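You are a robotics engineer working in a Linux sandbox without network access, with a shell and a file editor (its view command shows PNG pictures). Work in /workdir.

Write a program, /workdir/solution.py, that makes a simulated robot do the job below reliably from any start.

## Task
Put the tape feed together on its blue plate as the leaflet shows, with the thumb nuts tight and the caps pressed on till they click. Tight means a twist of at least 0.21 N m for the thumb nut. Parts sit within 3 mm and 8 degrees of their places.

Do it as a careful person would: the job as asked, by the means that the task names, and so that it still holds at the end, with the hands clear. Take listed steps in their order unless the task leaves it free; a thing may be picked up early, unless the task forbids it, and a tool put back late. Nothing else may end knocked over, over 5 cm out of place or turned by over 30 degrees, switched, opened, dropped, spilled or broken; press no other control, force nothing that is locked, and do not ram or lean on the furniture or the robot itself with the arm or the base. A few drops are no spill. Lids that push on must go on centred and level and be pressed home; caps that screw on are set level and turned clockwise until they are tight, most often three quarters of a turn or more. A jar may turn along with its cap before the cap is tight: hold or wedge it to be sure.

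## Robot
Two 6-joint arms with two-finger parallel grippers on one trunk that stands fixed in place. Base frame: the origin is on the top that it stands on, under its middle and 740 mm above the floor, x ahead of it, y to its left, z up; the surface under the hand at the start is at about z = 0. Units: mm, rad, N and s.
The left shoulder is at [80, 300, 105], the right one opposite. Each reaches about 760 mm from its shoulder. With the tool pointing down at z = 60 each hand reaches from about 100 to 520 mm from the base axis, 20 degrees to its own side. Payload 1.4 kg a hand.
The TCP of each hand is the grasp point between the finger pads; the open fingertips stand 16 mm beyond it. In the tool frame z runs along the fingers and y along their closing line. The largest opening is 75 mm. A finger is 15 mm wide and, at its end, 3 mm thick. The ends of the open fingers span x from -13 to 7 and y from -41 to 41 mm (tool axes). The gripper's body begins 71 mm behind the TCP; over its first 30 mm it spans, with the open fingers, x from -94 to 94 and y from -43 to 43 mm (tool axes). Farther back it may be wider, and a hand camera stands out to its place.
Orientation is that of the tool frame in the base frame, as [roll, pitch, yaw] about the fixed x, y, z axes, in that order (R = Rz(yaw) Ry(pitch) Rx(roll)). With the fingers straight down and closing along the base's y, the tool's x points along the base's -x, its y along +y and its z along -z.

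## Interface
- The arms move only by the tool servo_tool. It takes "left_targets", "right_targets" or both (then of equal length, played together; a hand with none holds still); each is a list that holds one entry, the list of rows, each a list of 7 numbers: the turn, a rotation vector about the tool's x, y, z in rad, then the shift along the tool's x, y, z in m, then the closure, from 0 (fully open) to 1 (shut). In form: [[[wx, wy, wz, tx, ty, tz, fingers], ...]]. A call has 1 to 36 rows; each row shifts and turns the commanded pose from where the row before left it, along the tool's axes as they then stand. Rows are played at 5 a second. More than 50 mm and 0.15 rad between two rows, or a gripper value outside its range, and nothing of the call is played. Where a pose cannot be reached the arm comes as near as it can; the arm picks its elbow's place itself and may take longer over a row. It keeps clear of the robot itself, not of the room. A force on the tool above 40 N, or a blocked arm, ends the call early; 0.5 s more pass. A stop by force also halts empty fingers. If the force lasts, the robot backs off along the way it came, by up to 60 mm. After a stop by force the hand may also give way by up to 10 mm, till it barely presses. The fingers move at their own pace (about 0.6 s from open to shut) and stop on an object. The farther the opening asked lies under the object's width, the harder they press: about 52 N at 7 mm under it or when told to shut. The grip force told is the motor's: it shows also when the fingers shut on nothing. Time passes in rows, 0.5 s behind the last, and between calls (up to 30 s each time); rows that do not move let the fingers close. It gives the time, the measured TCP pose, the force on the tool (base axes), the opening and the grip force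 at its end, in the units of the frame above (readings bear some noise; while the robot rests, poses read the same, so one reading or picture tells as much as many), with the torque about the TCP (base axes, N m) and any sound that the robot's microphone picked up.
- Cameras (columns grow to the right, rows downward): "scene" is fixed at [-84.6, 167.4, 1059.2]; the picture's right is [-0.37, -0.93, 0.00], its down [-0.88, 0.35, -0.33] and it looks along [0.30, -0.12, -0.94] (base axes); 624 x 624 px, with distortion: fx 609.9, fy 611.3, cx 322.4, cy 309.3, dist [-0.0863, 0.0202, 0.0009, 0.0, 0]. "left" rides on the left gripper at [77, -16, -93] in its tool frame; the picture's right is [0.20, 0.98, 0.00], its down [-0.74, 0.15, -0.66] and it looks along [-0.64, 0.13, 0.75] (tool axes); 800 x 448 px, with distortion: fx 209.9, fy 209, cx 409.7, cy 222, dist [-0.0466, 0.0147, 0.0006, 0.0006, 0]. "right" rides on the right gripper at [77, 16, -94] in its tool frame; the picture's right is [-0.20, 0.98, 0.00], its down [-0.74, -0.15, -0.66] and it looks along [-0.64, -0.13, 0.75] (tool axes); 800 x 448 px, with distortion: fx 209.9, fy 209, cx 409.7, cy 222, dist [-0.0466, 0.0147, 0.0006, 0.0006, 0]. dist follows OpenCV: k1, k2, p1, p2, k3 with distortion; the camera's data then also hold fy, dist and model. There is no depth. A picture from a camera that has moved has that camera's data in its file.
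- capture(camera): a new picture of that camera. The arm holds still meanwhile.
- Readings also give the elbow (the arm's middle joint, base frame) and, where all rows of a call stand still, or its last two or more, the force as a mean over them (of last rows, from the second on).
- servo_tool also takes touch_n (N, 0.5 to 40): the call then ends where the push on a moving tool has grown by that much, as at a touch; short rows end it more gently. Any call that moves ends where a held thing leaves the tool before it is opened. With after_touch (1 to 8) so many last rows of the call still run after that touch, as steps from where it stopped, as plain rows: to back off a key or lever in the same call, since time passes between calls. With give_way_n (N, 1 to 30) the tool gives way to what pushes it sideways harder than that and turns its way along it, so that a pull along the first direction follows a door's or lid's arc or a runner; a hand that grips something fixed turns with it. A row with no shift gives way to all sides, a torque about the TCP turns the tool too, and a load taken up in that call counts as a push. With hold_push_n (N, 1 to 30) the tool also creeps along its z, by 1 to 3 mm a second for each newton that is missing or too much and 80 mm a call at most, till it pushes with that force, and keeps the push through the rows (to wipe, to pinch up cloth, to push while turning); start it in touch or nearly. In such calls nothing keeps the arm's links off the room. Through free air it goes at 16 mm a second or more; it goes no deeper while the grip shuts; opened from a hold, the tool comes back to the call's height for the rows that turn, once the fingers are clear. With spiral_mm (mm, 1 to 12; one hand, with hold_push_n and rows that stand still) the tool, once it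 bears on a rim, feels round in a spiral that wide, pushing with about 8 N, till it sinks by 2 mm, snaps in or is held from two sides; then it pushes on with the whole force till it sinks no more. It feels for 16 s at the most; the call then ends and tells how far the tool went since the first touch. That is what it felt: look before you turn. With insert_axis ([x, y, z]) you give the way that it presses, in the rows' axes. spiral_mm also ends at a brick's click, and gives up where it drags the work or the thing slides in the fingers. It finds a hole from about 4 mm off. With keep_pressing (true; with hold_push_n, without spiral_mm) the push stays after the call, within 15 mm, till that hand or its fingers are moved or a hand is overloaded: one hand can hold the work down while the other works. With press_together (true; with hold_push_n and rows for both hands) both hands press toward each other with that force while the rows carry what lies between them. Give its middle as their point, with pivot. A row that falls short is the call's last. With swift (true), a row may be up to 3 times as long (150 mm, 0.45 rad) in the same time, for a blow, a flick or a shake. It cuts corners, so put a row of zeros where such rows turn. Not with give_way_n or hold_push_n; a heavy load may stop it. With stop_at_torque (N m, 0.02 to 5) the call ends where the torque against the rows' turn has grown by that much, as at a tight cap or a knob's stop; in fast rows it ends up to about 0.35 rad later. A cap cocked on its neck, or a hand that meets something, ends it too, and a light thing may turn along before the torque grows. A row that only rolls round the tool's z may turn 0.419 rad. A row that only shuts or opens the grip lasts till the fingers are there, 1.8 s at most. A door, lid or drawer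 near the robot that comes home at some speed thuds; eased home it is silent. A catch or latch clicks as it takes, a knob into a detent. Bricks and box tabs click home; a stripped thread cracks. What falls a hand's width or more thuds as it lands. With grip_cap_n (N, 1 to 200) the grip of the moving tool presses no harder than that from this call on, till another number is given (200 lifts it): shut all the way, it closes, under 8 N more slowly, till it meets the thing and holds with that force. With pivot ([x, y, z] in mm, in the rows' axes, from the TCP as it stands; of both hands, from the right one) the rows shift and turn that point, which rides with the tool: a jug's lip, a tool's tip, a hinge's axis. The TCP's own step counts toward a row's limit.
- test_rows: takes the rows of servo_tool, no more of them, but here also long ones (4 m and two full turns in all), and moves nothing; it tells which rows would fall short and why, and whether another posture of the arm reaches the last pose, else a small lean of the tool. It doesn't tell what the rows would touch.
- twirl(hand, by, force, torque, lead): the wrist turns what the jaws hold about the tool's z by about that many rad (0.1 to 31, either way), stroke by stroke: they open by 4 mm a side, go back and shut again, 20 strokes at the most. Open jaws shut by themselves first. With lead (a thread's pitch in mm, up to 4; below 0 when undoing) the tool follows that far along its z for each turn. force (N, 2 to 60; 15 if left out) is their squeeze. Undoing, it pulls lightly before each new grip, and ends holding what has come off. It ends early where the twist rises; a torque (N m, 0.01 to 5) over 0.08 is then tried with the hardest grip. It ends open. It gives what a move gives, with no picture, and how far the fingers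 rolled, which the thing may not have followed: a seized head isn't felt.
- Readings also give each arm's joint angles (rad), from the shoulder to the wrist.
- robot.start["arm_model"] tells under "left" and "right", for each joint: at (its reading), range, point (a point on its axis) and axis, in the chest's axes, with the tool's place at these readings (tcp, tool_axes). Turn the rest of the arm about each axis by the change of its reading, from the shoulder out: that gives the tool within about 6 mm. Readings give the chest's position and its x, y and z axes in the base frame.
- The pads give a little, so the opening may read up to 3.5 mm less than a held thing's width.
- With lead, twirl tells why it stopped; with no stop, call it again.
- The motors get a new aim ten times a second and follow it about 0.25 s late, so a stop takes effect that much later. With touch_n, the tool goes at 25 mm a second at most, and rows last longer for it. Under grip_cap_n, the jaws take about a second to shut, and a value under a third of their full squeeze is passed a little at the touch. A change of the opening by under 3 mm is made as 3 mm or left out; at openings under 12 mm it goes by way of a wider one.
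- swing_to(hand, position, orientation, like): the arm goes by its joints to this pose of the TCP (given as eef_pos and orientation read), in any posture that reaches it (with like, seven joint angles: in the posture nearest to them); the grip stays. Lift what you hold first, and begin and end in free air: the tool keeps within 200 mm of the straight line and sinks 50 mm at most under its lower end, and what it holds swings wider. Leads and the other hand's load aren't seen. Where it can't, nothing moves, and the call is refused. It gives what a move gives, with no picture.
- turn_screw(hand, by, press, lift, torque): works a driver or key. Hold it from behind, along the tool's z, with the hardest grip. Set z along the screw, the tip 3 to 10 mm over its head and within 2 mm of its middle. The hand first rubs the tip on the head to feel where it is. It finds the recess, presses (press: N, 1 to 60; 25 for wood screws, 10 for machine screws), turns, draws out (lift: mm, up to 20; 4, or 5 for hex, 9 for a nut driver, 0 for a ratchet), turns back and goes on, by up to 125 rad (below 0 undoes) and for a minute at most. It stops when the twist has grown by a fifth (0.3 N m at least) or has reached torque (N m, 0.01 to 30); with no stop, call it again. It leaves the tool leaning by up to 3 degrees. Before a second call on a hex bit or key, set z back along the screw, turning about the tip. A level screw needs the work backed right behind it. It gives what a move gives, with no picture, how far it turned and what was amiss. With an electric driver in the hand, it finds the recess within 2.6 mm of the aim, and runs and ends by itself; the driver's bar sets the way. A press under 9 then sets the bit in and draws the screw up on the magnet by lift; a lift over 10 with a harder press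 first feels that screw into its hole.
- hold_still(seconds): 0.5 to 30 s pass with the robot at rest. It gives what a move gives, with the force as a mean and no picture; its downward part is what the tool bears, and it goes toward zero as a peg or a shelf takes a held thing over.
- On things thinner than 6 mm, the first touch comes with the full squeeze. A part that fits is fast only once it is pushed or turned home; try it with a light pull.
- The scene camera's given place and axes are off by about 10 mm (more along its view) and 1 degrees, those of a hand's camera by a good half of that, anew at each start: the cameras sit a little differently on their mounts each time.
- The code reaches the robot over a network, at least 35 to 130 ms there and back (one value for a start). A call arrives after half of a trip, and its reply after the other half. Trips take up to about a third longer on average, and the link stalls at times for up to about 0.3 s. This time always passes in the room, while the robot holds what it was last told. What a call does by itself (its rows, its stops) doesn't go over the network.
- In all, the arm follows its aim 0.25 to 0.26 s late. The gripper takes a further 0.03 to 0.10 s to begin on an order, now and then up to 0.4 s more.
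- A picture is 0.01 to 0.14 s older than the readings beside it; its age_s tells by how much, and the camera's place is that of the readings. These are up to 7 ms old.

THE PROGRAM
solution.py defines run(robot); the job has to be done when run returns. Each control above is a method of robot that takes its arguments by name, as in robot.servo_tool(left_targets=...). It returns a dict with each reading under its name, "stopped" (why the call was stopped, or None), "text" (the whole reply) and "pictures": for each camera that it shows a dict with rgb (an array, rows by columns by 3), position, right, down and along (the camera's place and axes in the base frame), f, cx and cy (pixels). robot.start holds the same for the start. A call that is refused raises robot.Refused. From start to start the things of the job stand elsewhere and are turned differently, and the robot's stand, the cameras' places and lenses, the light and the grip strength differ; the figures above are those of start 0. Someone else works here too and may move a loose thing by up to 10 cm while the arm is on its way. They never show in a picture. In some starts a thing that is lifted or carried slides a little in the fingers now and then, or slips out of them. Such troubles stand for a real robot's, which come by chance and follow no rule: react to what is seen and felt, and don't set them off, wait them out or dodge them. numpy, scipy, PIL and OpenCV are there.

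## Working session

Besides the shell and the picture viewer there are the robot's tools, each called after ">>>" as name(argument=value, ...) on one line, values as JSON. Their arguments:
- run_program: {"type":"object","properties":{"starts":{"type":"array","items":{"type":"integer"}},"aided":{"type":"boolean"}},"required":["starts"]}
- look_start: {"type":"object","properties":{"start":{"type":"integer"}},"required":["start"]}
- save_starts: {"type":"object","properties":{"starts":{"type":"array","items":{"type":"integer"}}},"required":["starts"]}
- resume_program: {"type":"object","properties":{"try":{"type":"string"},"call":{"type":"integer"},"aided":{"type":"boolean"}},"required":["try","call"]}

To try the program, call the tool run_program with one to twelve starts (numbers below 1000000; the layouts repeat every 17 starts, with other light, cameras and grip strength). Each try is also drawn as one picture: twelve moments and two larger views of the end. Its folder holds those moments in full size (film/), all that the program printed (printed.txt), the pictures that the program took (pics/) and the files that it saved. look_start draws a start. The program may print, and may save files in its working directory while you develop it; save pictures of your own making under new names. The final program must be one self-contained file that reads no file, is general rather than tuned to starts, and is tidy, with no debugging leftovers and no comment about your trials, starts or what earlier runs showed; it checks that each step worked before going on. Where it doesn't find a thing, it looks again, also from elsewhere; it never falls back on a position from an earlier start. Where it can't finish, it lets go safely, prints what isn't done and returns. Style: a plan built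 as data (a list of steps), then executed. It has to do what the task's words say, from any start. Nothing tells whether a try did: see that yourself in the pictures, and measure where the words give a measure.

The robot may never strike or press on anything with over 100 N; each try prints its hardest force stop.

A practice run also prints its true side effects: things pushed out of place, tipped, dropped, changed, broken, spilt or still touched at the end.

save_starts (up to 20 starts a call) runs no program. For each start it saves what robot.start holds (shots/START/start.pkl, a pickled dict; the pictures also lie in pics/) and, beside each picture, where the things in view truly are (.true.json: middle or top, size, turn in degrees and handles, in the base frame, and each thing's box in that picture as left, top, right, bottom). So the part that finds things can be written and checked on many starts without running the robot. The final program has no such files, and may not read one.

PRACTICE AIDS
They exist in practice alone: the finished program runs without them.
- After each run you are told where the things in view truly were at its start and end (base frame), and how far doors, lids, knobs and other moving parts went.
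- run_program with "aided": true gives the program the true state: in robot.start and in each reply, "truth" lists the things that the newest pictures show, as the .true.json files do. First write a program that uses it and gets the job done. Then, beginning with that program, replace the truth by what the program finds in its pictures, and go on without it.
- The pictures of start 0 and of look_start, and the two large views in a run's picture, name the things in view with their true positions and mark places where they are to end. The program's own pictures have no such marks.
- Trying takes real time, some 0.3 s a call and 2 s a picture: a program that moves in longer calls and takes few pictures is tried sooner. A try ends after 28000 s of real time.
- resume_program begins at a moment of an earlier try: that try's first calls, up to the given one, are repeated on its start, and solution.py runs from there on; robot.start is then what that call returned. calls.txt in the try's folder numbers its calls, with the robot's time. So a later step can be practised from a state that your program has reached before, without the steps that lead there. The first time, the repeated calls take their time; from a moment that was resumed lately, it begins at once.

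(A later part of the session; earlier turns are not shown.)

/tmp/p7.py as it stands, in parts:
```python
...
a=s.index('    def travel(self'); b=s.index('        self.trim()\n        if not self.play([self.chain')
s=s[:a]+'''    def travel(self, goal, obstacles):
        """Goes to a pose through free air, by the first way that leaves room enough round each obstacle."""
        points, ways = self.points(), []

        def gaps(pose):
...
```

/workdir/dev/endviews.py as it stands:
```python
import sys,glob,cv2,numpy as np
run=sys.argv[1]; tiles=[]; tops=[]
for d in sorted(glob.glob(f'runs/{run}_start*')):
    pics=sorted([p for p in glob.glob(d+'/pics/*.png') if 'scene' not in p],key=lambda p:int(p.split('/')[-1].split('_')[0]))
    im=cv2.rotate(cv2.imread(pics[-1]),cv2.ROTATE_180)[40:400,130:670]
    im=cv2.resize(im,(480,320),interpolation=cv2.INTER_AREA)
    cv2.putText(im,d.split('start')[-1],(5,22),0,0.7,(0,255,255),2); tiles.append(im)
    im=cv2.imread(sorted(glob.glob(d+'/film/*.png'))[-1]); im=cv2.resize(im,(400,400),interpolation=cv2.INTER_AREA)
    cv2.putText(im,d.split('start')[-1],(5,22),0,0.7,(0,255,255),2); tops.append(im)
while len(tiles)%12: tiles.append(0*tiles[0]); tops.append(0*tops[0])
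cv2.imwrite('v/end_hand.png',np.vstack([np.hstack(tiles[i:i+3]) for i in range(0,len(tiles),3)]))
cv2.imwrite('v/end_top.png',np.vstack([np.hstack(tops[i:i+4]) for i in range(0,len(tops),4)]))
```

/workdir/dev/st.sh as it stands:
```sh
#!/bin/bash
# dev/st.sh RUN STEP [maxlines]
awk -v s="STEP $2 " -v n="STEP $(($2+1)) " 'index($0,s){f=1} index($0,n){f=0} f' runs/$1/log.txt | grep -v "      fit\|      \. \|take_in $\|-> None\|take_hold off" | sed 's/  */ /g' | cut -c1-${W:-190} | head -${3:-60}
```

>>> run_program(starts=[148,149,150,151,152,153,154,155,156,157,158,159])

```text
start 148: the program ran to its end; ended at 1284 s after 882 calls; force stops 0; side effects: none; picture: runs/059_start148/film.png
truly, at the start (base frame, mm): brake washer middle [267.0, 325.0, 4.0], turned 52.0 degrees; reel platter middle [106.0, 107.0, 12.0], turned -61.0 degrees; small tape reel middle [421.0, 168.0, 10.0], turned 4.0 degrees; keeper disc middle [243.0, 225.0, 8.0], turned 149.0 degrees; roller bush middle [600.0, -269.0, 5.0], turned 177.0 degrees; roller bush middle [397.0, -122.0, 5.0], turned -172.0 degrees; drive roller middle [280.0, -210.0, 11.0], turned 20.0 degrees; pinch roller middle [162.0, -82.0, 11.0], turned 159.0 degrees; roller bridge middle [423.0, 25.0, 5.0], turned -179.0 degrees; guide roller middle [469.0, -284.0, 12.0], turned -36.0 degrees; guide roller middle [379.0, -336.0, 12.0], turned -117.0 degrees; tape guide middle [250.0, -401.0, 20.0], turned 60.0 degrees; thumb nut middle [206.0, -207.0, 8.0], turned -151.0 degrees; thumb nut middle [140.0, 306.0, 8.0], turned 85.0 degrees; thumb nut middle [194.0, 43.0, 8.0], turned -59.0 degrees; post cap middle [352.0, -149.0, 8.0], turned -70.0 degrees
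truly, at the end (base frame, mm): reel platter middle [330.0, 100.0, 31.0], turned -20.0 degrees; small tape reel middle [331.0, 100.0, 32.0], turned -23.0 degrees; keeper disc middle [329.0, 100.0, 51.0], turned 135.0 degrees; drive roller middle [288.0, -46.0, 33.0], turned 0.0 degrees; pinch roller middle [342.0, -46.0, 33.0], turned 136.0 degrees; roller bridge middle [315.0, -47.0, 50.0], turned 90.0 degrees; guide roller middle [360.0, 8.0, 32.0], turned 8.0 degrees; guide roller middle [267.0, 38.0, 32.0], turned -51.0 degrees; tape guide middle [314.0, -96.0, 32.0], turned 90.0 degrees; thumb nut middle [342.0, -46.0, 62.0], turned -162.0 degrees; thumb nut middle [288.0, -46.0, 62.0], turned -89.0 degrees; thumb nut middle [330.0, 100.0, 66.0], turned -56.0 degrees; post cap middle [267.0, 38.0, 53.0], turned 11.0 degrees; post cap middle [360.0, 8.0, 53.0], turned -50.0 degrees; purple sample box middle [185.0, -575.0, 9.0], turned 0.0 degrees; long partition middle [179.0, 485.0, 17.0], turned -90.0 degrees
bridge on the axles: the bridge is not where it was seen before
The tape feed is put together.

start 149: the program ran to its end; ended at 1304 s after 898 calls; force stops 0; side effects: none; picture: runs/059_start149/film.png
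truly, at the start (base frame, mm): brake washer middle [235.0, -10.0, 4.0], turned -100.0 degrees; reel platter middle [113.0, 96.0, 12.0], turned 32.0 degrees; small tape reel middle [487.0, 154.0, 10.0], turned -83.0 degrees; keeper disc middle [453.0, 244.0, 8.0], turned -97.0 degrees; roller bush middle [494.0, -45.0, 5.0], turned 166.0 degrees; roller bush middle [222.0, -99.0, 5.0], turned -125.0 degrees; drive roller middle [401.0, -281.0, 11.0], turned 60.0 degrees; pinch roller middle [545.0, -328.0, 11.0], turned -118.0 degrees; roller bridge middle [102.0, -157.0, 5.0], turned 62.0 degrees; guide roller middle [202.0, 159.0, 12.0], turned 1.0 degrees; guide roller middle [471.0, -174.0, 12.0], turned -57.0 degrees; tape guide middle [226.0, -275.0, 20.0], turned -68.0 degrees; thumb nut middle [212.0, 87.0, 8.0], turned -132.0 degrees; thumb nut middle [512.0, 75.0, 8.0], turned 150.0 degrees; thumb nut middle [208.0, -177.0, 8.0], turned -58.0 degrees; post cap middle [481.0, -318.0, 8.0], turned 64.0 degrees
truly, at the end (base frame, mm): reel platter middle [380.0, 99.0, 31.0], turned 73.0 degrees; small tape reel middle [380.0, 99.0, 32.0], turned -96.0 degrees; keeper disc middle [381.0, 100.0, 51.0], turned -119.0 degrees; roller bush middle [338.0, -46.0, 17.0], turned 163.0 degrees; drive roller middle [338.0, -46.0, 33.0], turned 54.0 degrees; pinch roller middle [393.0, -46.0, 33.0], turned -76.0 degrees; roller bridge middle [366.0, -45.0, 50.0], turned 90.0 degrees; guide roller middle [410.0, 8.0, 32.0], turned -32.0 degrees; guide roller middle [317.0, 38.0, 32.0], turned -20.0 degrees; tape guide middle [365.0, -96.0, 32.0], turned 89.0 degrees; thumb nut middle [380.0, 100.0, 66.0], turned -141.0 degrees; thumb nut middle [338.0, -46.0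, 62.0], turned 35.0 degrees; thumb nut middle [392.0, -46.0, 62.0], turned -102.0 degrees; post cap middle [317.0, 38.0, 53.0], turned 121.0 degrees; post cap middle [410.0, 8.0, 53.0], turned 83.0 degrees; purple sample box middle [235.0, -575.0, 9.0], turned 0.0 degrees
thumb nut on the far axle: the thumb nut slipped out of the fingers
The tape feed is put together.

start 150: the program ran to its end; ended at 1189 s after 838 calls; force stops 0; side effects: none; picture: runs/059_start150/film.png
truly, at the start (base frame, mm): brake washer middle [179.0, 49.0, 4.0], turned -68.0 degrees; reel platter middle [371.0, 77.0, 12.0], turned 44.0 degrees; small tape reel middle [470.0, -189.0, 10.0], turned -136.0 degrees; keeper disc middle [540.0, 109.0, 8.0], turned -17.0 degrees; roller bush middle [538.0, -523.0, 5.0], turned 42.0 degrees; roller bush middle [249.0, -458.0, 5.0], turned 97.0 degrees; drive roller middle [189.0, -415.0, 11.0], turned -3.0 degrees; pinch roller middle [356.0, -456.0, 11.0], turned -105.0 degrees; roller bridge middle [229.0, -156.0, 5.0], turned -24.0 degrees; guide roller middle [491.0, -351.0, 12.0], turned -26.0 degrees; guide roller middle [359.0, -360.0, 12.0], turned -141.0 degrees; tape guide middle [455.0, -422.0, 20.0], turned 6.0 degrees; thumb nut middle [495.0, -23.0, 8.0], turned -102.0 degrees; thumb nut middle [230.0, -24.0, 8.0], turned -126.0 degrees; thumb nut middle [130.0, -160.0, 8.0], turned -123.0 degrees; post cap middle [238.0, -311.0, 8.0], turned -98.0 degrees
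truly, at the end (base frame, mm): reel platter middle [380.0, -100.0, 31.0], turned 25.0 degrees; small tape reel middle [381.0, -100.0, 32.0], turned -120.0 degrees; keeper disc middle [381.0, -100.0, 51.0], turned -47.0 degrees; drive roller middle [337.0, -246.0, 33.0], turned 34.0 degrees; pinch roller middle [391.0, -246.0, 33.0], turned -83.0 degrees; roller bridge middle [365.0, -246.0, 50.0], turned -90.0 degrees; guide roller middle [317.0, -162.0, 32.0], turned 13.0 degrees; guide roller middle [410.0, -192.0, 32.0], turned -20.0 degrees; tape guide middle [366.0, -296.0, 32.0], turned -90.0 degrees; thumb nut middle [338.0, -246.0, 62.0], turned -126.0 degrees; thumb nut middle [380.0, -100.0, 66.0], turned -170.0 degrees; thumb nut middle [392.0, -246.0, 62.0], turned 179.0 degrees; post cap middle [410.0, -192.0, 53.0], turned -78.0 degrees; post cap middle [317.0, -162.0, 53.0], turned -137.0 degrees; trade case middle [365.0, 540.0, 13.0], turned -90.0 degrees; purple sample box middle [235.0, -775.0, 9.0], turned 0.0 degrees
The tape feed is put together.

start 151: the program ran to its end; ended at 1192 s after 814 calls; force stops 0; side effects: none; picture: runs/059_start151/film.png
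truly, at the start (base frame, mm): brake washer middle [117.0, 187.0, 4.0], turned -117.0 degrees; reel platter middle [283.0, 248.0, 12.0], turned 12.0 degrees; small tape reel middle [492.0, 140.0, 10.0], turned -86.0 degrees; keeper disc middle [451.0, 235.0, 8.0], turned -101.0 degrees; roller bush middle [455.0, -359.0, 5.0], turned -123.0 degrees; roller bush middle [233.0, -167.0, 5.0], turned 5.0 degrees; drive roller middle [237.0, -265.0, 11.0], turned -81.0 degrees; pinch roller middle [436.0, -246.0, 11.0], turned -174.0 degrees; roller bridge middle [197.0, -368.0, 5.0], turned -10.0 degrees; guide roller middle [486.0, 70.0, 12.0], turned -150.0 degrees; guide roller middle [485.0, -126.0, 12.0], turned -126.0 degrees; tape guide middle [116.0, -46.0, 20.0], turned -41.0 degrees; thumb nut middle [178.0, 93.0, 8.0], turned 12.0 degrees; thumb nut middle [235.0, -59.0, 8.0], turned 83.0 degrees; thumb nut middle [306.0, -183.0, 8.0], turned 157.0 degrees; post cap middle [432.0, -305.0, 8.0], turned 36.0 degrees
truly, at the end (base frame, mm): reel platter middle [379.0, 100.0, 31.0], turned -7.0 degrees; small tape reel middle [380.0, 100.0, 32.0], turned -113.0 degrees; keeper disc middle [380.0, 101.0, 51.0], turned -124.0 degrees; drive roller middle [337.0, -46.0, 33.0], turned -94.0 degrees; pinch roller middle [392.0, -47.0, 33.0], turned -160.0 degrees; roller bridge middle [365.0, -46.0, 50.0], turned 90.0 degrees; guide roller middle [317.0, 38.0, 32.0], turned -137.0 degrees; guide roller middle [409.0, 8.0, 32.0], turned -90.0 degrees; tape guide middle [366.0, -96.0, 32.0], turned -90.0 degrees; thumb nut middle [338.0, -46.0, 62.0], turned -53.0 degrees; thumb nut middle [380.0, 100.0, 66.0], turned 86.0 degrees; thumb nut middle [392.0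, -46.0, 62.0], turned 151.0 degrees; post cap middle [410.0, 8.0, 53.0], turned 79.0 degrees; post cap middle [317.0, 38.0, 53.0], turned 125.0 degrees; purple sample box middle [235.0, -575.0, 9.0], turned 0.0 degrees; long partition middle [229.0, 485.0, 17.0], turned -90.0 degrees
bush on the near axle: the bush is not where it was seen before
The tape feed is put together.

start 152: the program ran to its end; ended at 1299 s after 936 calls; force stops 0; side effects: none; picture: runs/059_start152/film.png
truly, at the start (base frame, mm): brake washer middle [183.0, -111.0, 4.0], turned -69.0 degrees; reel platter middle [256.0, 200.0, 12.0], turned -23.0 degrees; small tape reel middle [475.0, -46.0, 10.0], turned -162.0 degrees; keeper disc middle [514.0, 192.0, 8.0], turned -94.0 degrees; roller bush middle [479.0, -305.0, 5.0], turned -129.0 degrees; roller bush middle [456.0, -116.0, 5.0], turned 71.0 degrees; drive roller middle [223.0, -21.0, 11.0], turned -120.0 degrees; pinch roller middle [347.0, -384.0, 11.0], turned -11.0 degrees; roller bridge middle [193.0, -260.0, 5.0], turned 155.0 degrees; guide roller middle [505.0, -129.0, 12.0], turned 16.0 degrees; guide roller middle [375.0, -286.0, 12.0], turned 176.0 degrees; thumb nut middle [279.0, 78.0, 8.0], turned 7.0 degrees; thumb nut middle [202.0, 50.0, 8.0], turned 177.0 degrees; thumb nut middle [126.0, 49.0, 8.0], turned 60.0 degrees; post cap middle [482.0, -261.0, 8.0], turned -165.0 degrees; post cap middle [432.0, -308.0, 8.0], turned 51.0 degrees
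truly, at the end (base frame, mm): reel platter middle [380.0, 0.0, 31.0], turned -40.0 degrees; small tape reel middle [380.0, 0.0, 32.0], turned -135.0 degrees; keeper disc middle [379.0, 0.0, 51.0], turned -121.0 degrees; drive roller middle [338.0, -147.0, 33.0], turned 178.0 degrees; pinch roller middle [392.0, -146.0, 33.0], turned 63.0 degrees; roller bridge middle [364.0, -147.0, 50.0], turned 90.0 degrees; guide roller middle [317.0, -62.0, 32.0], turned 69.0 degrees; guide roller middle [410.0, -92.0, 32.0], turned -140.0 degrees; tape guide middle [366.0, -196.0, 32.0], turned 91.0 degrees; thumb nut middle [338.0, -146.0, 62.0], turned -107.0 degrees; thumb nut middle [392.0, -146.0, 62.0], turned 111.0 degrees; thumb nut middle [380.0, 0.0, 66.0], turned -30.0 degrees; post cap middle [317.0, -62.0, 53.0], turned -126.0 degrees; post cap middle [410.0, -92.0, 53.0], turned 82.0 degrees; purple sample box middle [235.0, -675.0, 9.0], turned 0.0 degrees; white mailer left inner wall middle [110.0, -701.0, 2.0], turned to 0.0 degrees (shut 90.0, open 0.0)
truly, parts that move: white mailer left inner wall turns from 90 (shut) to 0 (open) degrees: 0 at the start, 0 to 0 on the way, 0 at the end
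tape guide on the pins: the fingers met something on their way down to the tape guide
tape guide on the pins: the hand met something
The tape feed is put together.

start 153: the program ran to its end; ended at 1192 s after 796 calls; force stops 0; side effects: none; picture: runs/059_start153/film.png
truly, at the start (base frame, mm): brake washer middle [114.0, 108.0, 4.0], turned 109.0 degrees; reel platter middle [285.0, 305.0, 12.0], turned 174.0 degrees; small tape reel middle [453.0, 189.0, 10.0], turned 50.0 degrees; keeper disc middle [464.0, 294.0, 8.0], turned -148.0 degrees; roller bush middle [260.0, -160.0, 5.0], turned 135.0 degrees; roller bush middle [111.0, 37.0, 5.0], turned -130.0 degrees; drive roller middle [477.0, -39.0, 11.0], turned -42.0 degrees; pinch roller middle [417.0, -405.0, 11.0], turned -48.0 degrees; roller bridge middle [239.0, -259.0, 5.0], turned -94.0 degrees; guide roller middle [214.0, 27.0, 12.0], turned 155.0 degrees; guide roller middle [425.0, -146.0, 12.0], turned 112.0 degrees; tape guide middle [495.0, -343.0, 20.0], turned -175.0 degrees; thumb nut middle [340.0, -162.0, 8.0], turned 16.0 degrees; thumb nut middle [479.0, -277.0, 8.0], turned -10.0 degrees; thumb nut middle [191.0, -109.0, 8.0], turned 74.0 degrees; post cap middle [215.0, -201.0, 8.0], turned -176.0 degrees
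truly, at the end (base frame, mm): reel platter middle [379.0, 100.0, 31.0], turned 140.0 degrees; small tape reel middle [380.0, 100.0, 32.0], turned 3.0 degrees; keeper disc middle [380.0, 101.0, 51.0], turned -179.0 degrees; drive roller middle [337.0, -46.0, 33.0], turned -1.0 degrees; pinch roller middle [392.0, -46.0, 33.0], turned 5.0 degrees; roller bridge middle [365.0, -46.0, 50.0], turned 90.0 degrees; guide roller middle [410.0, 8.0, 32.0], turned 149.0 degrees; guide roller middle [317.0, 38.0, 32.0], turned 95.0 degrees; tape guide middle [365.0, -96.0, 32.0], turned -90.0 degrees; thumb nut middle [338.0, -46.0, 62.0], turned -25.0 degrees; thumb nut middle [392.0, -46.0, 62.0], turned -74.0 degrees; thumb nut middle [380.0, 100.0, 66.0], turned -33.0 degrees; post cap middle [317.0, 38.0, 53.0], turned -155.0 degrees; post cap middle [410.0, 8.0, 53.0], turned 124.0 degrees; white mailer left inner wall middle [110.0, -601.0, 2.0], turned to 0.0 degrees (shut 90.0, open 0.0); white mailer left wall top middle [110.0, -635.0, 2.0], turned to 0.0 degrees (shut 90.0, open 0.0)
truly, parts that move: white mailer left inner wall turns from 90 (shut) to 0 (open) degrees: 0 at the start, 0 to 0 on the way, 0 at the end; white mailer left wall top turns from 90 (shut) to 0 (open) degrees: 0 at the start, 0 to 0 on the way, 0 at the end
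bridge on the axles: the bridge slipped out of the fingers
The tape feed is put together.

start 154: the program ran to its end; ended at 1183 s after 793 calls; force stops 0; side effects: none; picture: runs/059_start154/film.png
truly, at the start (base frame, mm): brake washer middle [212.0, 48.0, 4.0], turned 107.0 degrees; reel platter middle [175.0, 294.0, 12.0], turned 14.0 degrees; small tape reel middle [481.0, 192.0, 10.0], turned -105.0 degrees; keeper disc middle [389.0, 337.0, 8.0], turned 126.0 degrees; roller bush middle [292.0, -199.0, 5.0], turned 5.0 degrees; roller bush middle [357.0, -321.0, 5.0], turned 95.0 degrees; drive roller middle [489.0, -126.0, 11.0], turned 115.0 degrees; pinch roller middle [221.0, -284.0, 11.0], turned -52.0 degrees; roller bridge middle [540.0, -316.0, 5.0], turned -130.0 degrees; guide roller middle [118.0, 36.0, 12.0], turned -12.0 degrees; guide roller middle [437.0, -205.0, 12.0], turned -166.0 degrees; tape guide middle [238.0, -102.0, 20.0], turned 52.0 degrees; thumb nut middle [280.0, 359.0, 8.0], turned -15.0 degrees; thumb nut middle [142.0, -87.0, 8.0], turned -178.0 degrees; thumb nut middle [155.0, -176.0, 8.0], turned -5.0 degrees; post cap middle [113.0, -38.0, 8.0], turned 72.0 degrees
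truly, at the end (base frame, mm): reel platter middle [379.0, 150.0, 31.0], turned -41.0 degrees; small tape reel middle [380.0, 149.0, 32.0], turned -116.0 degrees; keeper disc middle [380.0, 150.0, 51.0], turned 93.0 degrees; drive roller middle [338.0, 3.0, 33.0], turned 109.0 degrees; pinch roller middle [392.0, 4.0, 33.0], turned 17.0 degrees; roller bridge middle [365.0, 3.0, 50.0], turned -90.0 degrees; guide roller middle [410.0, 58.0, 32.0], turned 117.0 degrees; guide roller middle [317.0, 88.0, 32.0], turned -125.0 degrees; tape guide middle [364.0, -46.0, 32.0], turned 90.0 degrees; thumb nut middle [392.0, 4.0, 62.0], turned -93.0 degrees; thumb nut middle [380.0, 150.0, 66.0], turned -144.0 degrees; thumb nut middle [338.0, 4.0, 62.0], turned 8.0 degrees; post cap middle [410.0, 58.0, 53.0], turned 121.0 degrees; post cap middle [317.0, 88.0, 53.0], turned 2.0 degrees; long partition middle [263.0, 535.0, 17.0], turned -90.0 degrees; white mailer left inner wall middle [110.0, -551.0, 2.0], turned to 0.0 degrees (shut 90.0, open 0.0)
truly, parts that move: white mailer left inner wall turns from 90 (shut) to 0 (open) degrees: 0 at the start, 0 to 0 on the way, 0 at the end
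The tape feed is put together.

start 155: the program ran to its end; ended at 1240 s after 838 calls; force stops 0; side effects: none; picture: runs/059_start155/film.png
truly, at the start (base frame, mm): brake washer middle [439.0, 169.0, 4.0], turned 73.0 degrees; reel platter middle [353.0, 130.0, 12.0], turned 9.0 degrees; small tape reel middle [472.0, 95.0, 10.0], turned -8.0 degrees; keeper disc middle [178.0, 56.0, 8.0], turned -41.0 degrees; roller bush middle [261.0, -172.0, 5.0], turned 165.0 degrees; roller bush middle [478.0, -259.0, 5.0], turned 17.0 degrees; drive roller middle [404.0, -323.0, 11.0], turned 88.0 degrees; pinch roller middle [397.0, -408.0, 11.0], turned -5.0 degrees; roller bridge middle [109.0, -130.0, 5.0], turned -127.0 degrees; guide roller middle [480.0, -169.0, 12.0], turned 54.0 degrees; guide roller middle [480.0, -49.0, 12.0], turned -50.0 degrees; tape guide middle [164.0, -244.0, 20.0], turned -101.0 degrees; thumb nut middle [172.0, -25.0, 8.0], turned -82.0 degrees; thumb nut middle [231.0, -109.0, 8.0], turned -49.0 degrees; thumb nut middle [123.0, 145.0, 8.0], turned 141.0 degrees; post cap middle [315.0, -322.0, 8.0], turned -149.0 degrees
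truly, at the end (base frame, mm): reel platter middle [380.0, 0.0, 31.0], turned -12.0 degrees; small tape reel middle [379.0, 1.0, 32.0], turned -56.0 degrees; keeper disc middle [380.0, 1.0, 51.0], turned -69.0 degrees; drive roller middle [337.0, -146.0, 33.0], turned 58.0 degrees; pinch roller middle [392.0, -146.0, 33.0], turned 55.0 degrees; roller bridge middle [364.0, -145.0, 50.0], turned 90.0 degrees; guide roller middle [410.0, -92.0, 32.0], turned 84.0 degrees; guide roller middle [317.0, -62.0, 32.0], turned -36.0 degrees; tape guide middle [366.0, -196.0, 32.0], turned 90.0 degrees; thumb nut middle [392.0, -146.0, 62.0], turned -145.0 degrees; thumb nut middle [380.0, 0.0, 66.0], turned -83.0 degrees; thumb nut middle [338.0, -146.0, 62.0], turned 67.0 degrees; post cap middle [410.0, -92.0, 53.0], turned -112.0 degrees; post cap middle [317.0, -62.0, 53.0], turned -91.0 degrees; purple sample box middle [235.0, -675.0, 9.0], turned 0.0 degrees; white mailer left inner wall middle [110.0, -701.0, 2.0], turned to 0.0 degrees (shut 90.0, open 0.0)
truly, parts that move: white mailer left inner wall turns from 90 (shut) to 0 (open) degrees: 0 at the start, 0 to 0 on the way, 0 at the end
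platter on the spindle: the platter slipped out of the fingers
drive roller on the near axle: the drive roller slipped out of the fingers
The tape feed is put together.

start 156: the program ran to its end; ended at 1176 s after 808 calls; force stops 0; side effects: none; picture: runs/059_start156/film.png
truly, at the start (base frame, mm): brake washer middle [465.0, 323.0, 4.0], turned 92.0 degrees; reel platter middle [340.0, 235.0, 12.0], turned -90.0 degrees; small tape reel middle [486.0, 73.0, 10.0], turned -11.0 degrees; keeper disc middle [203.0, 241.0, 8.0], turned 171.0 degrees; roller bush middle [276.0, -360.0, 5.0], turned 36.0 degrees; roller bush middle [364.0, -182.0, 5.0], turned 89.0 degrees; drive roller middle [198.0, -25.0, 11.0], turned -7.0 degrees; pinch roller middle [455.0, -312.0, 11.0], turned 171.0 degrees; roller bridge middle [448.0, -147.0, 5.0], turned 91.0 degrees; guide roller middle [190.0, 38.0, 12.0], turned -103.0 degrees; guide roller middle [242.0, -252.0, 12.0], turned -162.0 degrees; tape guide middle [203.0, -112.0, 20.0], turned 45.0 degrees; thumb nut middle [459.0, -87.0, 8.0], turned -133.0 degrees; thumb nut middle [494.0, 262.0, 8.0], turned 110.0 degrees; thumb nut middle [469.0, 180.0, 8.0], turned -76.0 degrees; post cap middle [361.0, -249.0, 8.0], turned 53.0 degrees
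truly, at the end (base frame, mm): reel platter middle [380.0, 101.0, 31.0], turned -108.0 degrees; small tape reel middle [380.0, 100.0, 32.0], turned -48.0 degrees; keeper disc middle [380.0, 101.0, 51.0], turned 131.0 degrees; drive roller middle [337.0, -46.0, 33.0], turned -76.0 degrees; pinch roller middle [391.0, -46.0, 33.0], turned -149.0 degrees; roller bridge middle [364.0, -46.0, 50.0], turned 90.0 degrees; guide roller middle [317.0, 38.0, 32.0], turned -85.0 degrees; guide roller middle [410.0, 8.0, 32.0], turned -135.0 degrees; tape guide middle [365.0, -96.0, 32.0], turned 89.0 degrees; thumb nut middle [392.0, -46.0, 62.0], turned -111.0 degrees; thumb nut middle [380.0, 100.0, 66.0], turned 57.0 degrees; thumb nut middle [338.0, -46.0, 62.0], turned -131.0 degrees; post cap middle [410.0, 8.0, 53.0], turned 86.0 degrees; post cap middle [317.0, 38.0, 53.0], turned -63.0 degrees; purple sample box middle [235.0, -575.0, 9.0], turned 0.0 degrees; white mailer left inner wall middle [110.0, -601.0, 2.0], turned to 0.0 degrees (shut 90.0, open 0.0)
truly, parts that move: white mailer left inner wall turns from 90 (shut) to 0 (open) degrees: 0 at the start, 0 to 0 on the way, 0 at the end
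The tape feed is put together.

start 157: the program ran to its end; ended at 1266 s after 829 calls; force stops 0; side effects: none; picture: runs/059_start157/film.png
truly, at the start (base frame, mm): brake washer middle [174.0, 140.0, 4.0], turned 107.0 degrees; reel platter middle [258.0, 248.0, 12.0], turned -106.0 degrees; small tape reel middle [439.0, 81.0, 10.0], turned -88.0 degrees; keeper disc middle [453.0, 181.0, 8.0], turned -105.0 degrees; roller bush middle [264.0, -225.0, 5.0], turned -87.0 degrees; roller bush middle [358.0, -230.0, 5.0], turned -53.0 degrees; drive roller middle [207.0, -330.0, 11.0], turned -14.0 degrees; pinch roller middle [191.0, -184.0, 11.0], turned 130.0 degrees; roller bridge middle [436.0, -136.0, 5.0], turned -26.0 degrees; guide roller middle [507.0, -387.0, 12.0], turned 46.0 degrees; guide roller middle [91.0, -56.0, 12.0], turned -154.0 degrees; tape guide middle [344.0, -377.0, 20.0], turned 2.0 degrees; thumb nut middle [116.0, 221.0, 8.0], turned -52.0 degrees; thumb nut middle [293.0, 160.0, 8.0], turned -94.0 degrees; thumb nut middle [49.0, 74.0, 8.0], turned 177.0 degrees; post cap middle [288.0, -293.0, 8.0], turned 111.0 degrees
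truly, at the end (base frame, mm): reel platter middle [329.0, 50.0, 31.0], turned -135.0 degrees; small tape reel middle [329.0, 51.0, 32.0], turned -116.0 degrees; keeper disc middle [330.0, 51.0, 51.0], turned -131.0 degrees; roller bush middle [287.0, -96.0, 17.0], turned 7.0 degrees; drive roller middle [287.0, -96.0, 33.0], turned 28.0 degrees; pinch roller middle [342.0, -97.0, 33.0], turned 135.0 degrees; roller bridge middle [315.0, -96.0, 50.0], turned -90.0 degrees; guide roller middle [360.0, -42.0, 32.0], turned 100.0 degrees; guide roller middle [267.0, -12.0, 32.0], turned 139.0 degrees; tape guide middle [316.0, -146.0, 32.0], turned 90.0 degrees; thumb nut middle [288.0, -96.0, 62.0], turned 174.0 degrees; thumb nut middle [330.0, 50.0, 66.0], turned -131.0 degrees; thumb nut middle [342.0, -96.0, 62.0], turned 163.0 degrees; post cap middle [360.0, -42.0, 53.0], turned 150.0 degrees; post cap middle [267.0, -12.0, 53.0], turned -80.0 degrees; purple sample box middle [185.0, -625.0, 9.0], turned 0.0 degrees
truly, parts that move: white mailer left lid wing turns from 90 (shut) to 0 (open) degrees: 0 at the start, 0 to 0 on the way, 0 at the end
The tape feed is put together.

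start 158: the program ran to its end; ended at 1275 s after 864 calls; force stops 0; side effects: none; picture: runs/059_start158/film.png
truly, at the start (base frame, mm): brake washer middle [351.0, 324.0, 4.0], turned -32.0 degrees; reel platter middle [340.0, 235.0, 12.0], turned -90.0 degrees; small tape reel middle [449.0, 184.0, 10.0], turned 116.0 degrees; keeper disc middle [463.0, 289.0, 8.0], turned 99.0 degrees; roller bush middle [202.0, -275.0, 5.0], turned 120.0 degrees; roller bush middle [480.0, -44.0, 5.0], turned -17.0 degrees; drive roller middle [206.0, -108.0, 11.0], turned 57.0 degrees; pinch roller middle [331.0, -175.0, 11.0], turned 102.0 degrees; roller bridge middle [533.0, -270.0, 5.0], turned -176.0 degrees; guide roller middle [429.0, -253.0, 12.0], turned -151.0 degrees; guide roller middle [317.0, -383.0, 12.0], turned 34.0 degrees; tape guide middle [102.0, -4.0, 20.0], turned 144.0 degrees; thumb nut middle [236.0, 322.0, 8.0], turned 160.0 degrees; thumb nut middle [255.0, 123.0, 8.0], turned -80.0 degrees; thumb nut middle [148.0, 134.0, 8.0], turned 137.0 degrees; post cap middle [82.0, -149.0, 8.0], turned -126.0 degrees
truly, at the end (base frame, mm): reel platter middle [380.0, 100.0, 31.0], turned -110.0 degrees; small tape reel middle [380.0, 101.0, 32.0], turned 56.0 degrees; keeper disc middle [380.0, 101.0, 51.0], turned 68.0 degrees; drive roller middle [338.0, -47.0, 33.0], turned 16.0 degrees; pinch roller middle [391.0, -46.0, 33.0], turned 115.0 degrees; roller bridge middle [364.0, -47.0, 50.0], turned -90.0 degrees; guide roller middle [410.0, 8.0, 32.0], turned -111.0 degrees; guide roller middle [317.0, 38.0, 32.0], turned 103.0 degrees; tape guide middle [365.0, -95.0, 32.0], turned 90.0 degrees; thumb nut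 middle [380.0, 100.0, 66.0], turned 98.0 degrees; thumb nut middle [338.0, -46.0, 62.0], turned -78.0 degrees; thumb nut middle [392.0, -46.0, 62.0], turned 140.0 degrees; post cap middle [317.0, 38.0, 53.0], turned -123.0 degrees; post cap middle [410.0, 8.0, 53.0], turned -36.0 degrees; white mailer left inner wall middle [110.0, -601.0, 2.0], turned to 0.0 degrees (shut 90.0, open 0.0); long partition middle [229.0, 485.0, 17.0], turned -90.0 degrees
truly, parts that move: white mailer left inner wall turns from 90 (shut) to 0 (open) degrees: 0 at the start, 0 to 0 on the way, 0 at the end
The tape feed is put together.

start 159: the program ran to its end; ended at 1391 s after 957 calls; force stops 0; side effects: none; picture: runs/059_start159/film.png
truly, at the start (base frame, mm): brake washer middle [278.0, 241.0, 4.0], turned 7.0 degrees; reel platter middle [342.0, 162.0, 12.0], turned 86.0 degrees; small tape reel middle [472.0, -29.0, 10.0], turned 50.0 degrees; keeper disc middle [454.0, 190.0, 8.0], turned -151.0 degrees; roller bush middle [174.0, -237.0, 5.0], turned 72.0 degrees; roller bush middle [245.0, -322.0, 5.0], turned 55.0 degrees; drive roller middle [295.0, -246.0, 11.0], turned -111.0 degrees; pinch roller middle [639.0, -310.0, 11.0], turned 49.0 degrees; roller bridge middle [444.0, -229.0, 5.0], turned -176.0 degrees; guide roller middle [557.0, 260.0, 12.0], turned -161.0 degrees; guide roller middle [122.0, 22.0, 12.0], turned -121.0 degrees; tape guide middle [190.0, -159.0, 20.0], turned -142.0 degrees; thumb nut middle [244.0, 113.0, 8.0], turned -107.0 degrees; thumb nut middle [182.0, 128.0, 8.0], turned 36.0 degrees; thumb nut middle [258.0, 186.0, 8.0], turned 159.0 degrees; post cap middle [259.0, -105.0, 8.0], turned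 -164.0 degrees
truly, at the end (base frame, mm): reel platter middle [380.0, 51.0, 31.0], turned 74.0 degrees; keeper disc middle [379.0, 50.0, 51.0], turned -175.0 degrees; drive roller middle [337.0, -96.0, 33.0], turned -118.0 degrees; pinch roller middle [393.0, -96.0, 33.0], turned 67.0 degrees; roller bridge middle [366.0, -95.0, 50.0], turned 90.0 degrees; guide roller middle [317.0, -12.0, 32.0], turned 148.0 degrees; guide roller middle [410.0, -42.0, 32.0], turned -165.0 degrees; tape guide middle [366.0, -146.0, 32.0], turned 90.0 degrees; thumb nut middle [380.0, 50.0, 66.0], turned -127.0 degrees; thumb nut middle [392.0, -96.0, 62.0], turned -26.0 degrees; thumb nut middle [338.0, -96.0, 62.0], turned 105.0 degrees; post cap middle [317.0, -12.0, 53.0], turned 92.0 degrees; post cap middle [410.0, -42.0, 53.0], turned -122.0 degrees; purple sample box middle [235.0, -625.0, 9.0], turned 0.0 degrees; white mailer left inner wall middle [110.0, -651.0, 2.0], turned to 0.0 degrees (shut 90.0, open 0.0); long partition middle [229.0, 435.0, 17.0], turned -90.0 degrees
truly, parts that move: white mailer left inner wall turns from 90 (shut) to 0 (open) degrees: 0 at the start, 0 to 0 on the way, 0 at the end
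guide roller on the near guide post: the guide roller is not where it was seen before
The tape feed is put together.
```

```bash
cd /workdir; python dev/endviews.py 059; ls runs/059_start152/pics | tr '\n' ' '; grep -c . runs/059_start152/calls.txt; grep -v "servo_tool$\|capture$\|test_rows$" runs/059_start152/calls.txt | head
```

```text
000_left.json 000_left.png 000_right.json 000_right.png 000_scene.json 000_scene.png 004_left.json 004_left.png 007_left.json 007_left.png 009_left.json 009_left.png 012_left.json 012_left.png 014_left.json 014_left.png 017_left.json 017_left.png 019_left.json 019_left.png 021_left.json 021_left.png 024_left.json 024_left.png 026_left.json 026_left.png 029_left.json 029_left.png 034_right.json 034_right.png 036_right.json 036_right.png 039_right.json 039_right.png 041_right.json 041_right.png 044_right.json 044_right.png 046_right.json 046_right.png 049_right.json 049_right.png 051_right.json 051_right.png 054_right.json 054_right.png 056_right.json 056_right.png 059_right.json 059_right.png 062_scene.json 062_scene.png 066_right.json 066_right.png 071_right.json 071_right.png 078_right.json 078_right.png 081_right.json 081_right.png 104_right.json 104_right.png 108_right.json 108_right.png 112_right.json 112_right.png 118_right.json 118_right.png 121_right.json 121_right.png 141_right.json 141_right.png 145_right.json 145_right.png 151_right.json 151_right.png 157_right.json 157_right.png 160_right.json 160_right.png 179_right.json 179_right.png 184_left.json 184_left.png 187_left.json 187_left.png 191_left.json 191_left.png 194_left.json 194_left.png 215_left.json 215_left.png 220_right.json 220_right.png 224_right.json 224_right.png 228_right.json 228_right.png 231_right.json 231_right.png 248_right.json 248_right.png 252_right.json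 252_right.png 256_right.json 256_right.png 260_right.json 260_right.png 263_right.json 263_right.png 280_right.json 280_right.png 284_right.json 284_right.png 287_right.json 287_right.png 296_right.json 296_right.png 299_right.json 299_right.png 313_right.json 313_right.png 316_right.json 316_right.png 320_right.json 320_right.png 325_right.json 325_right.png 328_right.json 328_right.png 344_right.json 344_right.png 347_right.json 347_right.png 350_right.json 350_right.png 354_right.json 354_right.png 358_right.json 358_right.png 377_right.json 377_right.png 381_right.json 381_right.png 385_right.json 385_right.png 390_right.json 390_right.png 393_right.json 393_right.png 410_right.json 410_right.png 414_left.json 414_left.png 417_left.json 417_left.png 421_left.json 421_left.png 425_left.json 425_left.png 439_left.json 439_left.png 443_right.json 443_right.png 452_right.json 452_right.png 461_right.json 461_right.png 464_right.json 464_right.png 473_right.json 473_right.png 487_right.json 487_right.png 490_right.json 490_right.png 494_right.json 494_right.png 498_right.json 498_right.png 512_right.json 512_right.png 515_right.json 515_right.png 519_right.json 519_right.png 524_right.json 524_right.png 528_right.json 528_right.png 543_right.json 543_right.png 546_right.json 546_right.png 552_right.json 552_right.png 563_right.json 563_right.png 566_right.json 566_right.png 582_right.json 582_right.png 585_right.json 585_right.png 591_right.json 591_right.png 597_right.json 597_right.png 600_right.json 600_right.png 681_right.json 681_right.png 684_right.json 684_right.png 688_right.json 688_right.png 698_right.json 698_right.png 701_right.json 701_right.png 712_right.json 712_right.png 726_right.json 726_right.png 881_right.json 881_right.png 884_right.json 884_right.png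 889_right.json 889_right.png 897_right.json 897_right.png 900_right.json 900_right.png 912_right.json 912_right.png 924_right.json 924_right.png 997_right.json 997_right.png 936
```

View /workdir/v/end_hand.png

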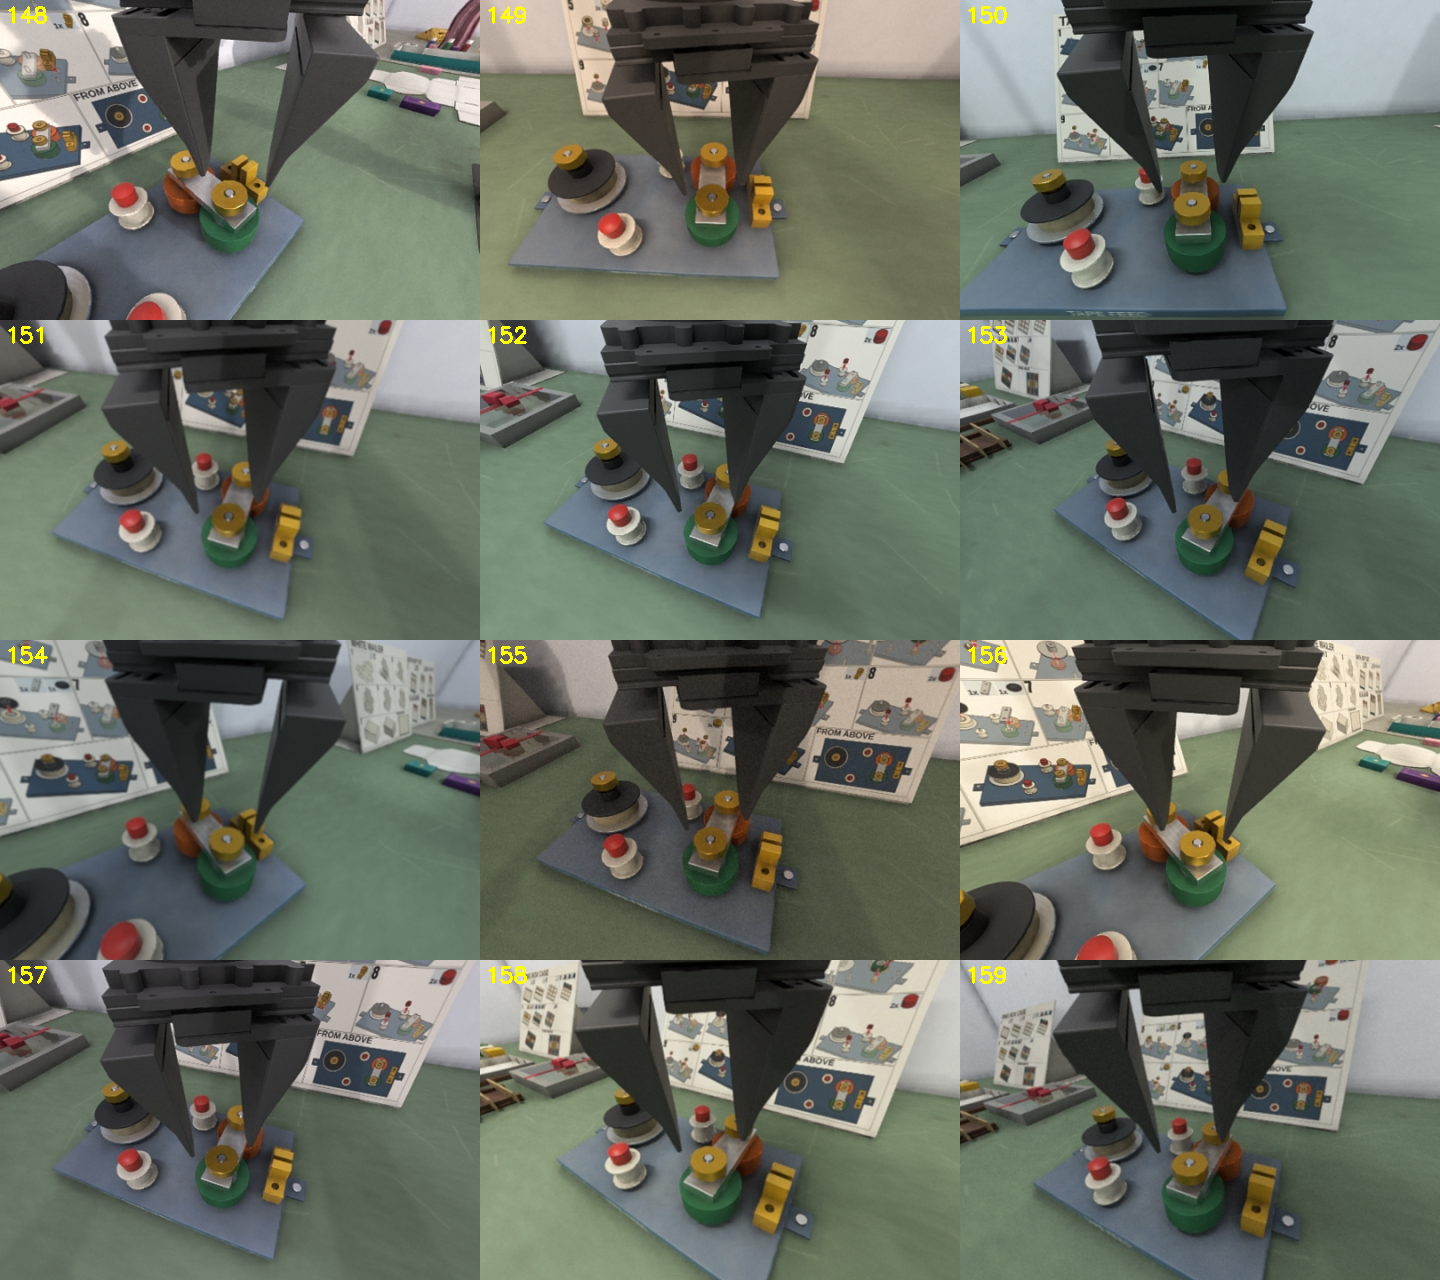

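View /workdir/runs/059_start152/film.png

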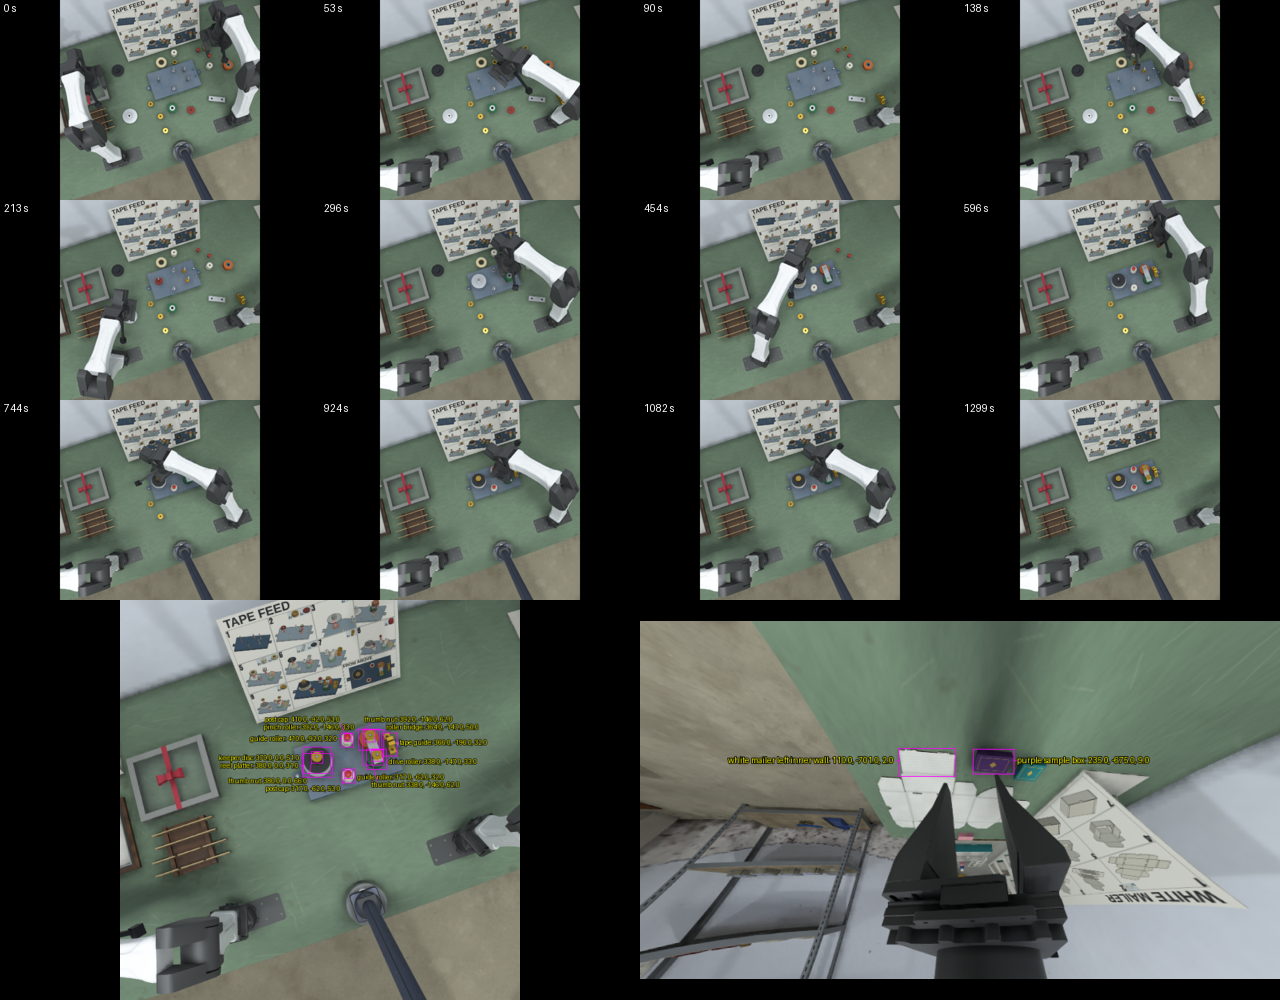

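```bash
cd /workdir; W=330 dev/st.sh 050_start118 11 22; echo ----; W=330 dev/st.sh 055_start135 11 14; python - <<'E'
import cv2,numpy as np
t=[cv2.resize(cv2.rotate(cv2.imread(f'runs/059_start152/pics/{n}_right.png'),cv2.ROTATE_180),(600,336),interpolation=cv2.INTER_AREA) for n in (443,452,461,464)]
cv2.imwrite('v/a.png',np.vstack([np.hstack(t[:2]),np.hstack(t[2:])]))
E
```

```text
 487 STEP 11 tape guide on the pins
 494 allowed_move -> cost 2.3 right lean 0.00 grip(56.4,0) from [ 135.2 -385.2 0.1] yaw -3.09 score 0.72 to [ 357.1 -204.9 12. ] yaw 3.11 final True
 496 shot 79 11:pick_up
 496 take_in tape guide 137,-379 0.88
 499 >> None ["right hand out of reach, approached as far as the arm can: row 3 (row 3: the arm would meet the robot's body; short by 10.0 mm and 0.0 rad)"]
 499 pick_up !! Mishap('the fingers met something on their way down to the tape guide')
 500 allowed_move -> cost 2.9 right lean 0.40 grip(56.4,0) from [ 136.7 -379.3 -1.5] yaw -3.10 score 0.88 to [ 357.1 -204.9 12. ] yaw 3.11 final True
 503 >> None ["right hand out of reach, approached as far as the arm can: row 4 (row 4: the arm would meet the robot's body; short by 1.0 mm and 0.087 rad)"]
 503 pick_up !! Mishap('the hand was stopped on its way')
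 505 allowed_move -> cost 6.5 right lean 0.40 grip(18,0) from [ 136.7 -379.3 -1.5] yaw 0.04 score 0.88 to [ 340. -300. 0.] yaw -1.57 final False
 513 shot 80 11:pick_up
 513 take_in tape guide 134,-380 0.87
 515 shot 81 11:pick_up
 519 shot 82 11:pick_up
 531 lower -> -0.36
 533 allowed_move -> cost 1.1 right lean 0.00 grip(56.4,0) from [ 340. -300. 0.] yaw -1.57 score 1.00 to [ 357.1 -204.9 12. ] yaw 3.11 final True
 537 shot 83 11:pick_up
 537 take_in cap 472,-272 1.00 | cap 420,-318 0.97 | tape guide 341,-302 0.94
 540 shot 84 11:pick_up
 543 shot 85 11:pick_up
 549 shot 86 11:thread_on
 558 lower -> -0.61
----
 477 STEP 11 tape guide on the pins
 483 allowed_move -> cost 2.1 right lean 0.00 grip(56.4,0) from [ 136.7 -384. 0.1] yaw -3.09 score 0.78 to [ 357.4 -204.1 12. ] yaw 3.11 final True
 486 shot 78 11:pick_up
 486 take_in tape guide 138,-380 0.83
 488 >> None ["right hand out of reach, approached as far as the arm can: row 3 (row 3: the arm would meet the robot's body; short by 10.0 mm and 0.0 rad)"]
 488 pick_up !! Mishap('the fingers met something on their way down to the tape guide')
 490 recover -> False
 490 allowed_move -> cost 3.0 right lean 0.40 grip(56.4,0) from [ 137.5 -379.8 -1.1] yaw -3.10 score 0.83 to [ 357.4 -204.1 12. ] yaw 3.11 final True
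 492 >> None ["right hand out of reach, approached as far as the arm can: row 4 (row 4: the arm would meet the robot's body; short by 1.0 mm and 0.07 rad)"]
 492 pick_up !! Mishap('the hand was stopped on its way')
 494 recover -> False
 494 allowed_move -> cost 6.5 right lean 0.40 grip(18,0) from [ 137.5 -379.8 -1.1] yaw 0.04 score 0.83 to [ 340. -325. 0.] yaw -1.05 final False
 502 shot 79 11:pick_up
 502 take_in tape guide 135,-380 0.82
```

View /workdir/v/a.png

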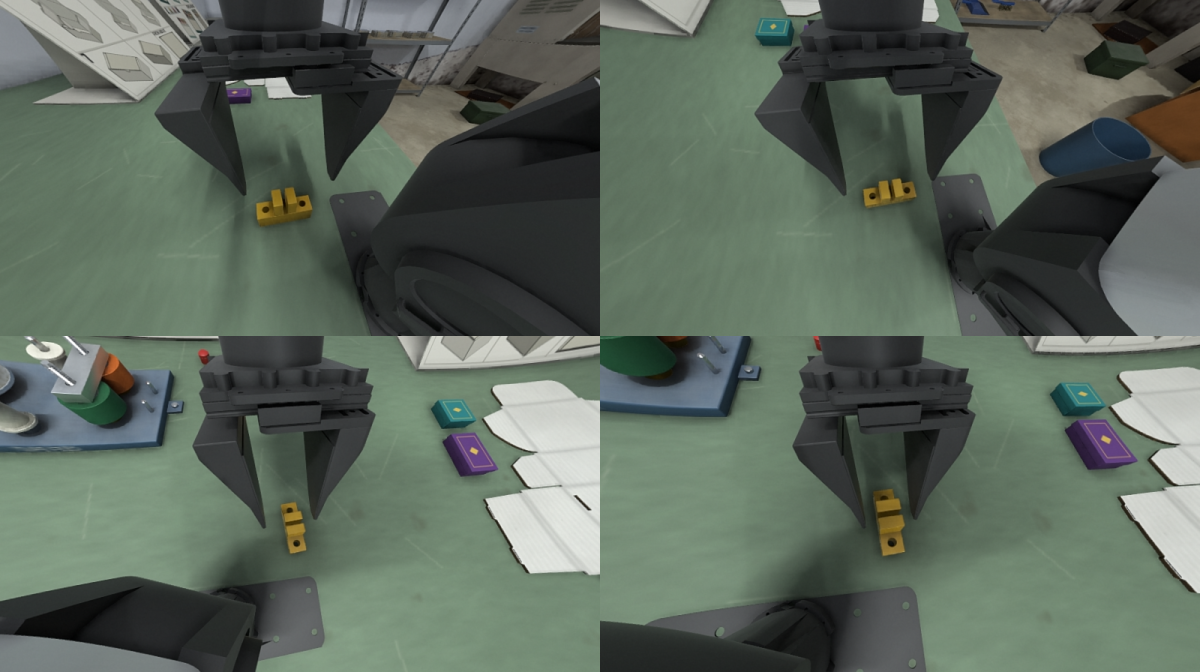

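```bash
cd /workdir; md5sum solution.py runs/058_start136/solution.py runs/059_start159/solution.py; grep -n "^import\|^from" solution.py; cat runs/05[89]_start*/printed.txt | sed 's/.*: the //' | sort | uniq -c | sort -rn
```

```text
7c8363aa2c177fb4fa44ae689eab4abd  solution.py
7c8363aa2c177fb4fa44ae689eab4abd  runs/058_start136/solution.py
7c8363aa2c177fb4fa44ae689eab4abd  runs/059_start159/solution.py
6:import itertools
7:from contextlib import suppress
8:from dataclasses import dataclass, field, replace
9:from functools import cache, cached_property
11:import cv2
12:import numpy as np
     24 The tape feed is put together.
      1 thumb nut slipped out of the fingers
      1 platter slipped out of the fingers
      1 pinch roller is not between the fingers
      1 hand met something
      1 guide roller is not where it was seen before
      1 fingers met something on their way down to the tape guide
      1 drive roller slipped out of the fingers
      1 drive roller is not where it was seen before
      1 bush slipped out of the fingers
      1 bush is not where it was seen before
      1 bridge slipped out of the fingers
      1 bridge is not where it was seen before
      1 brake washer is not between the fingers
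```

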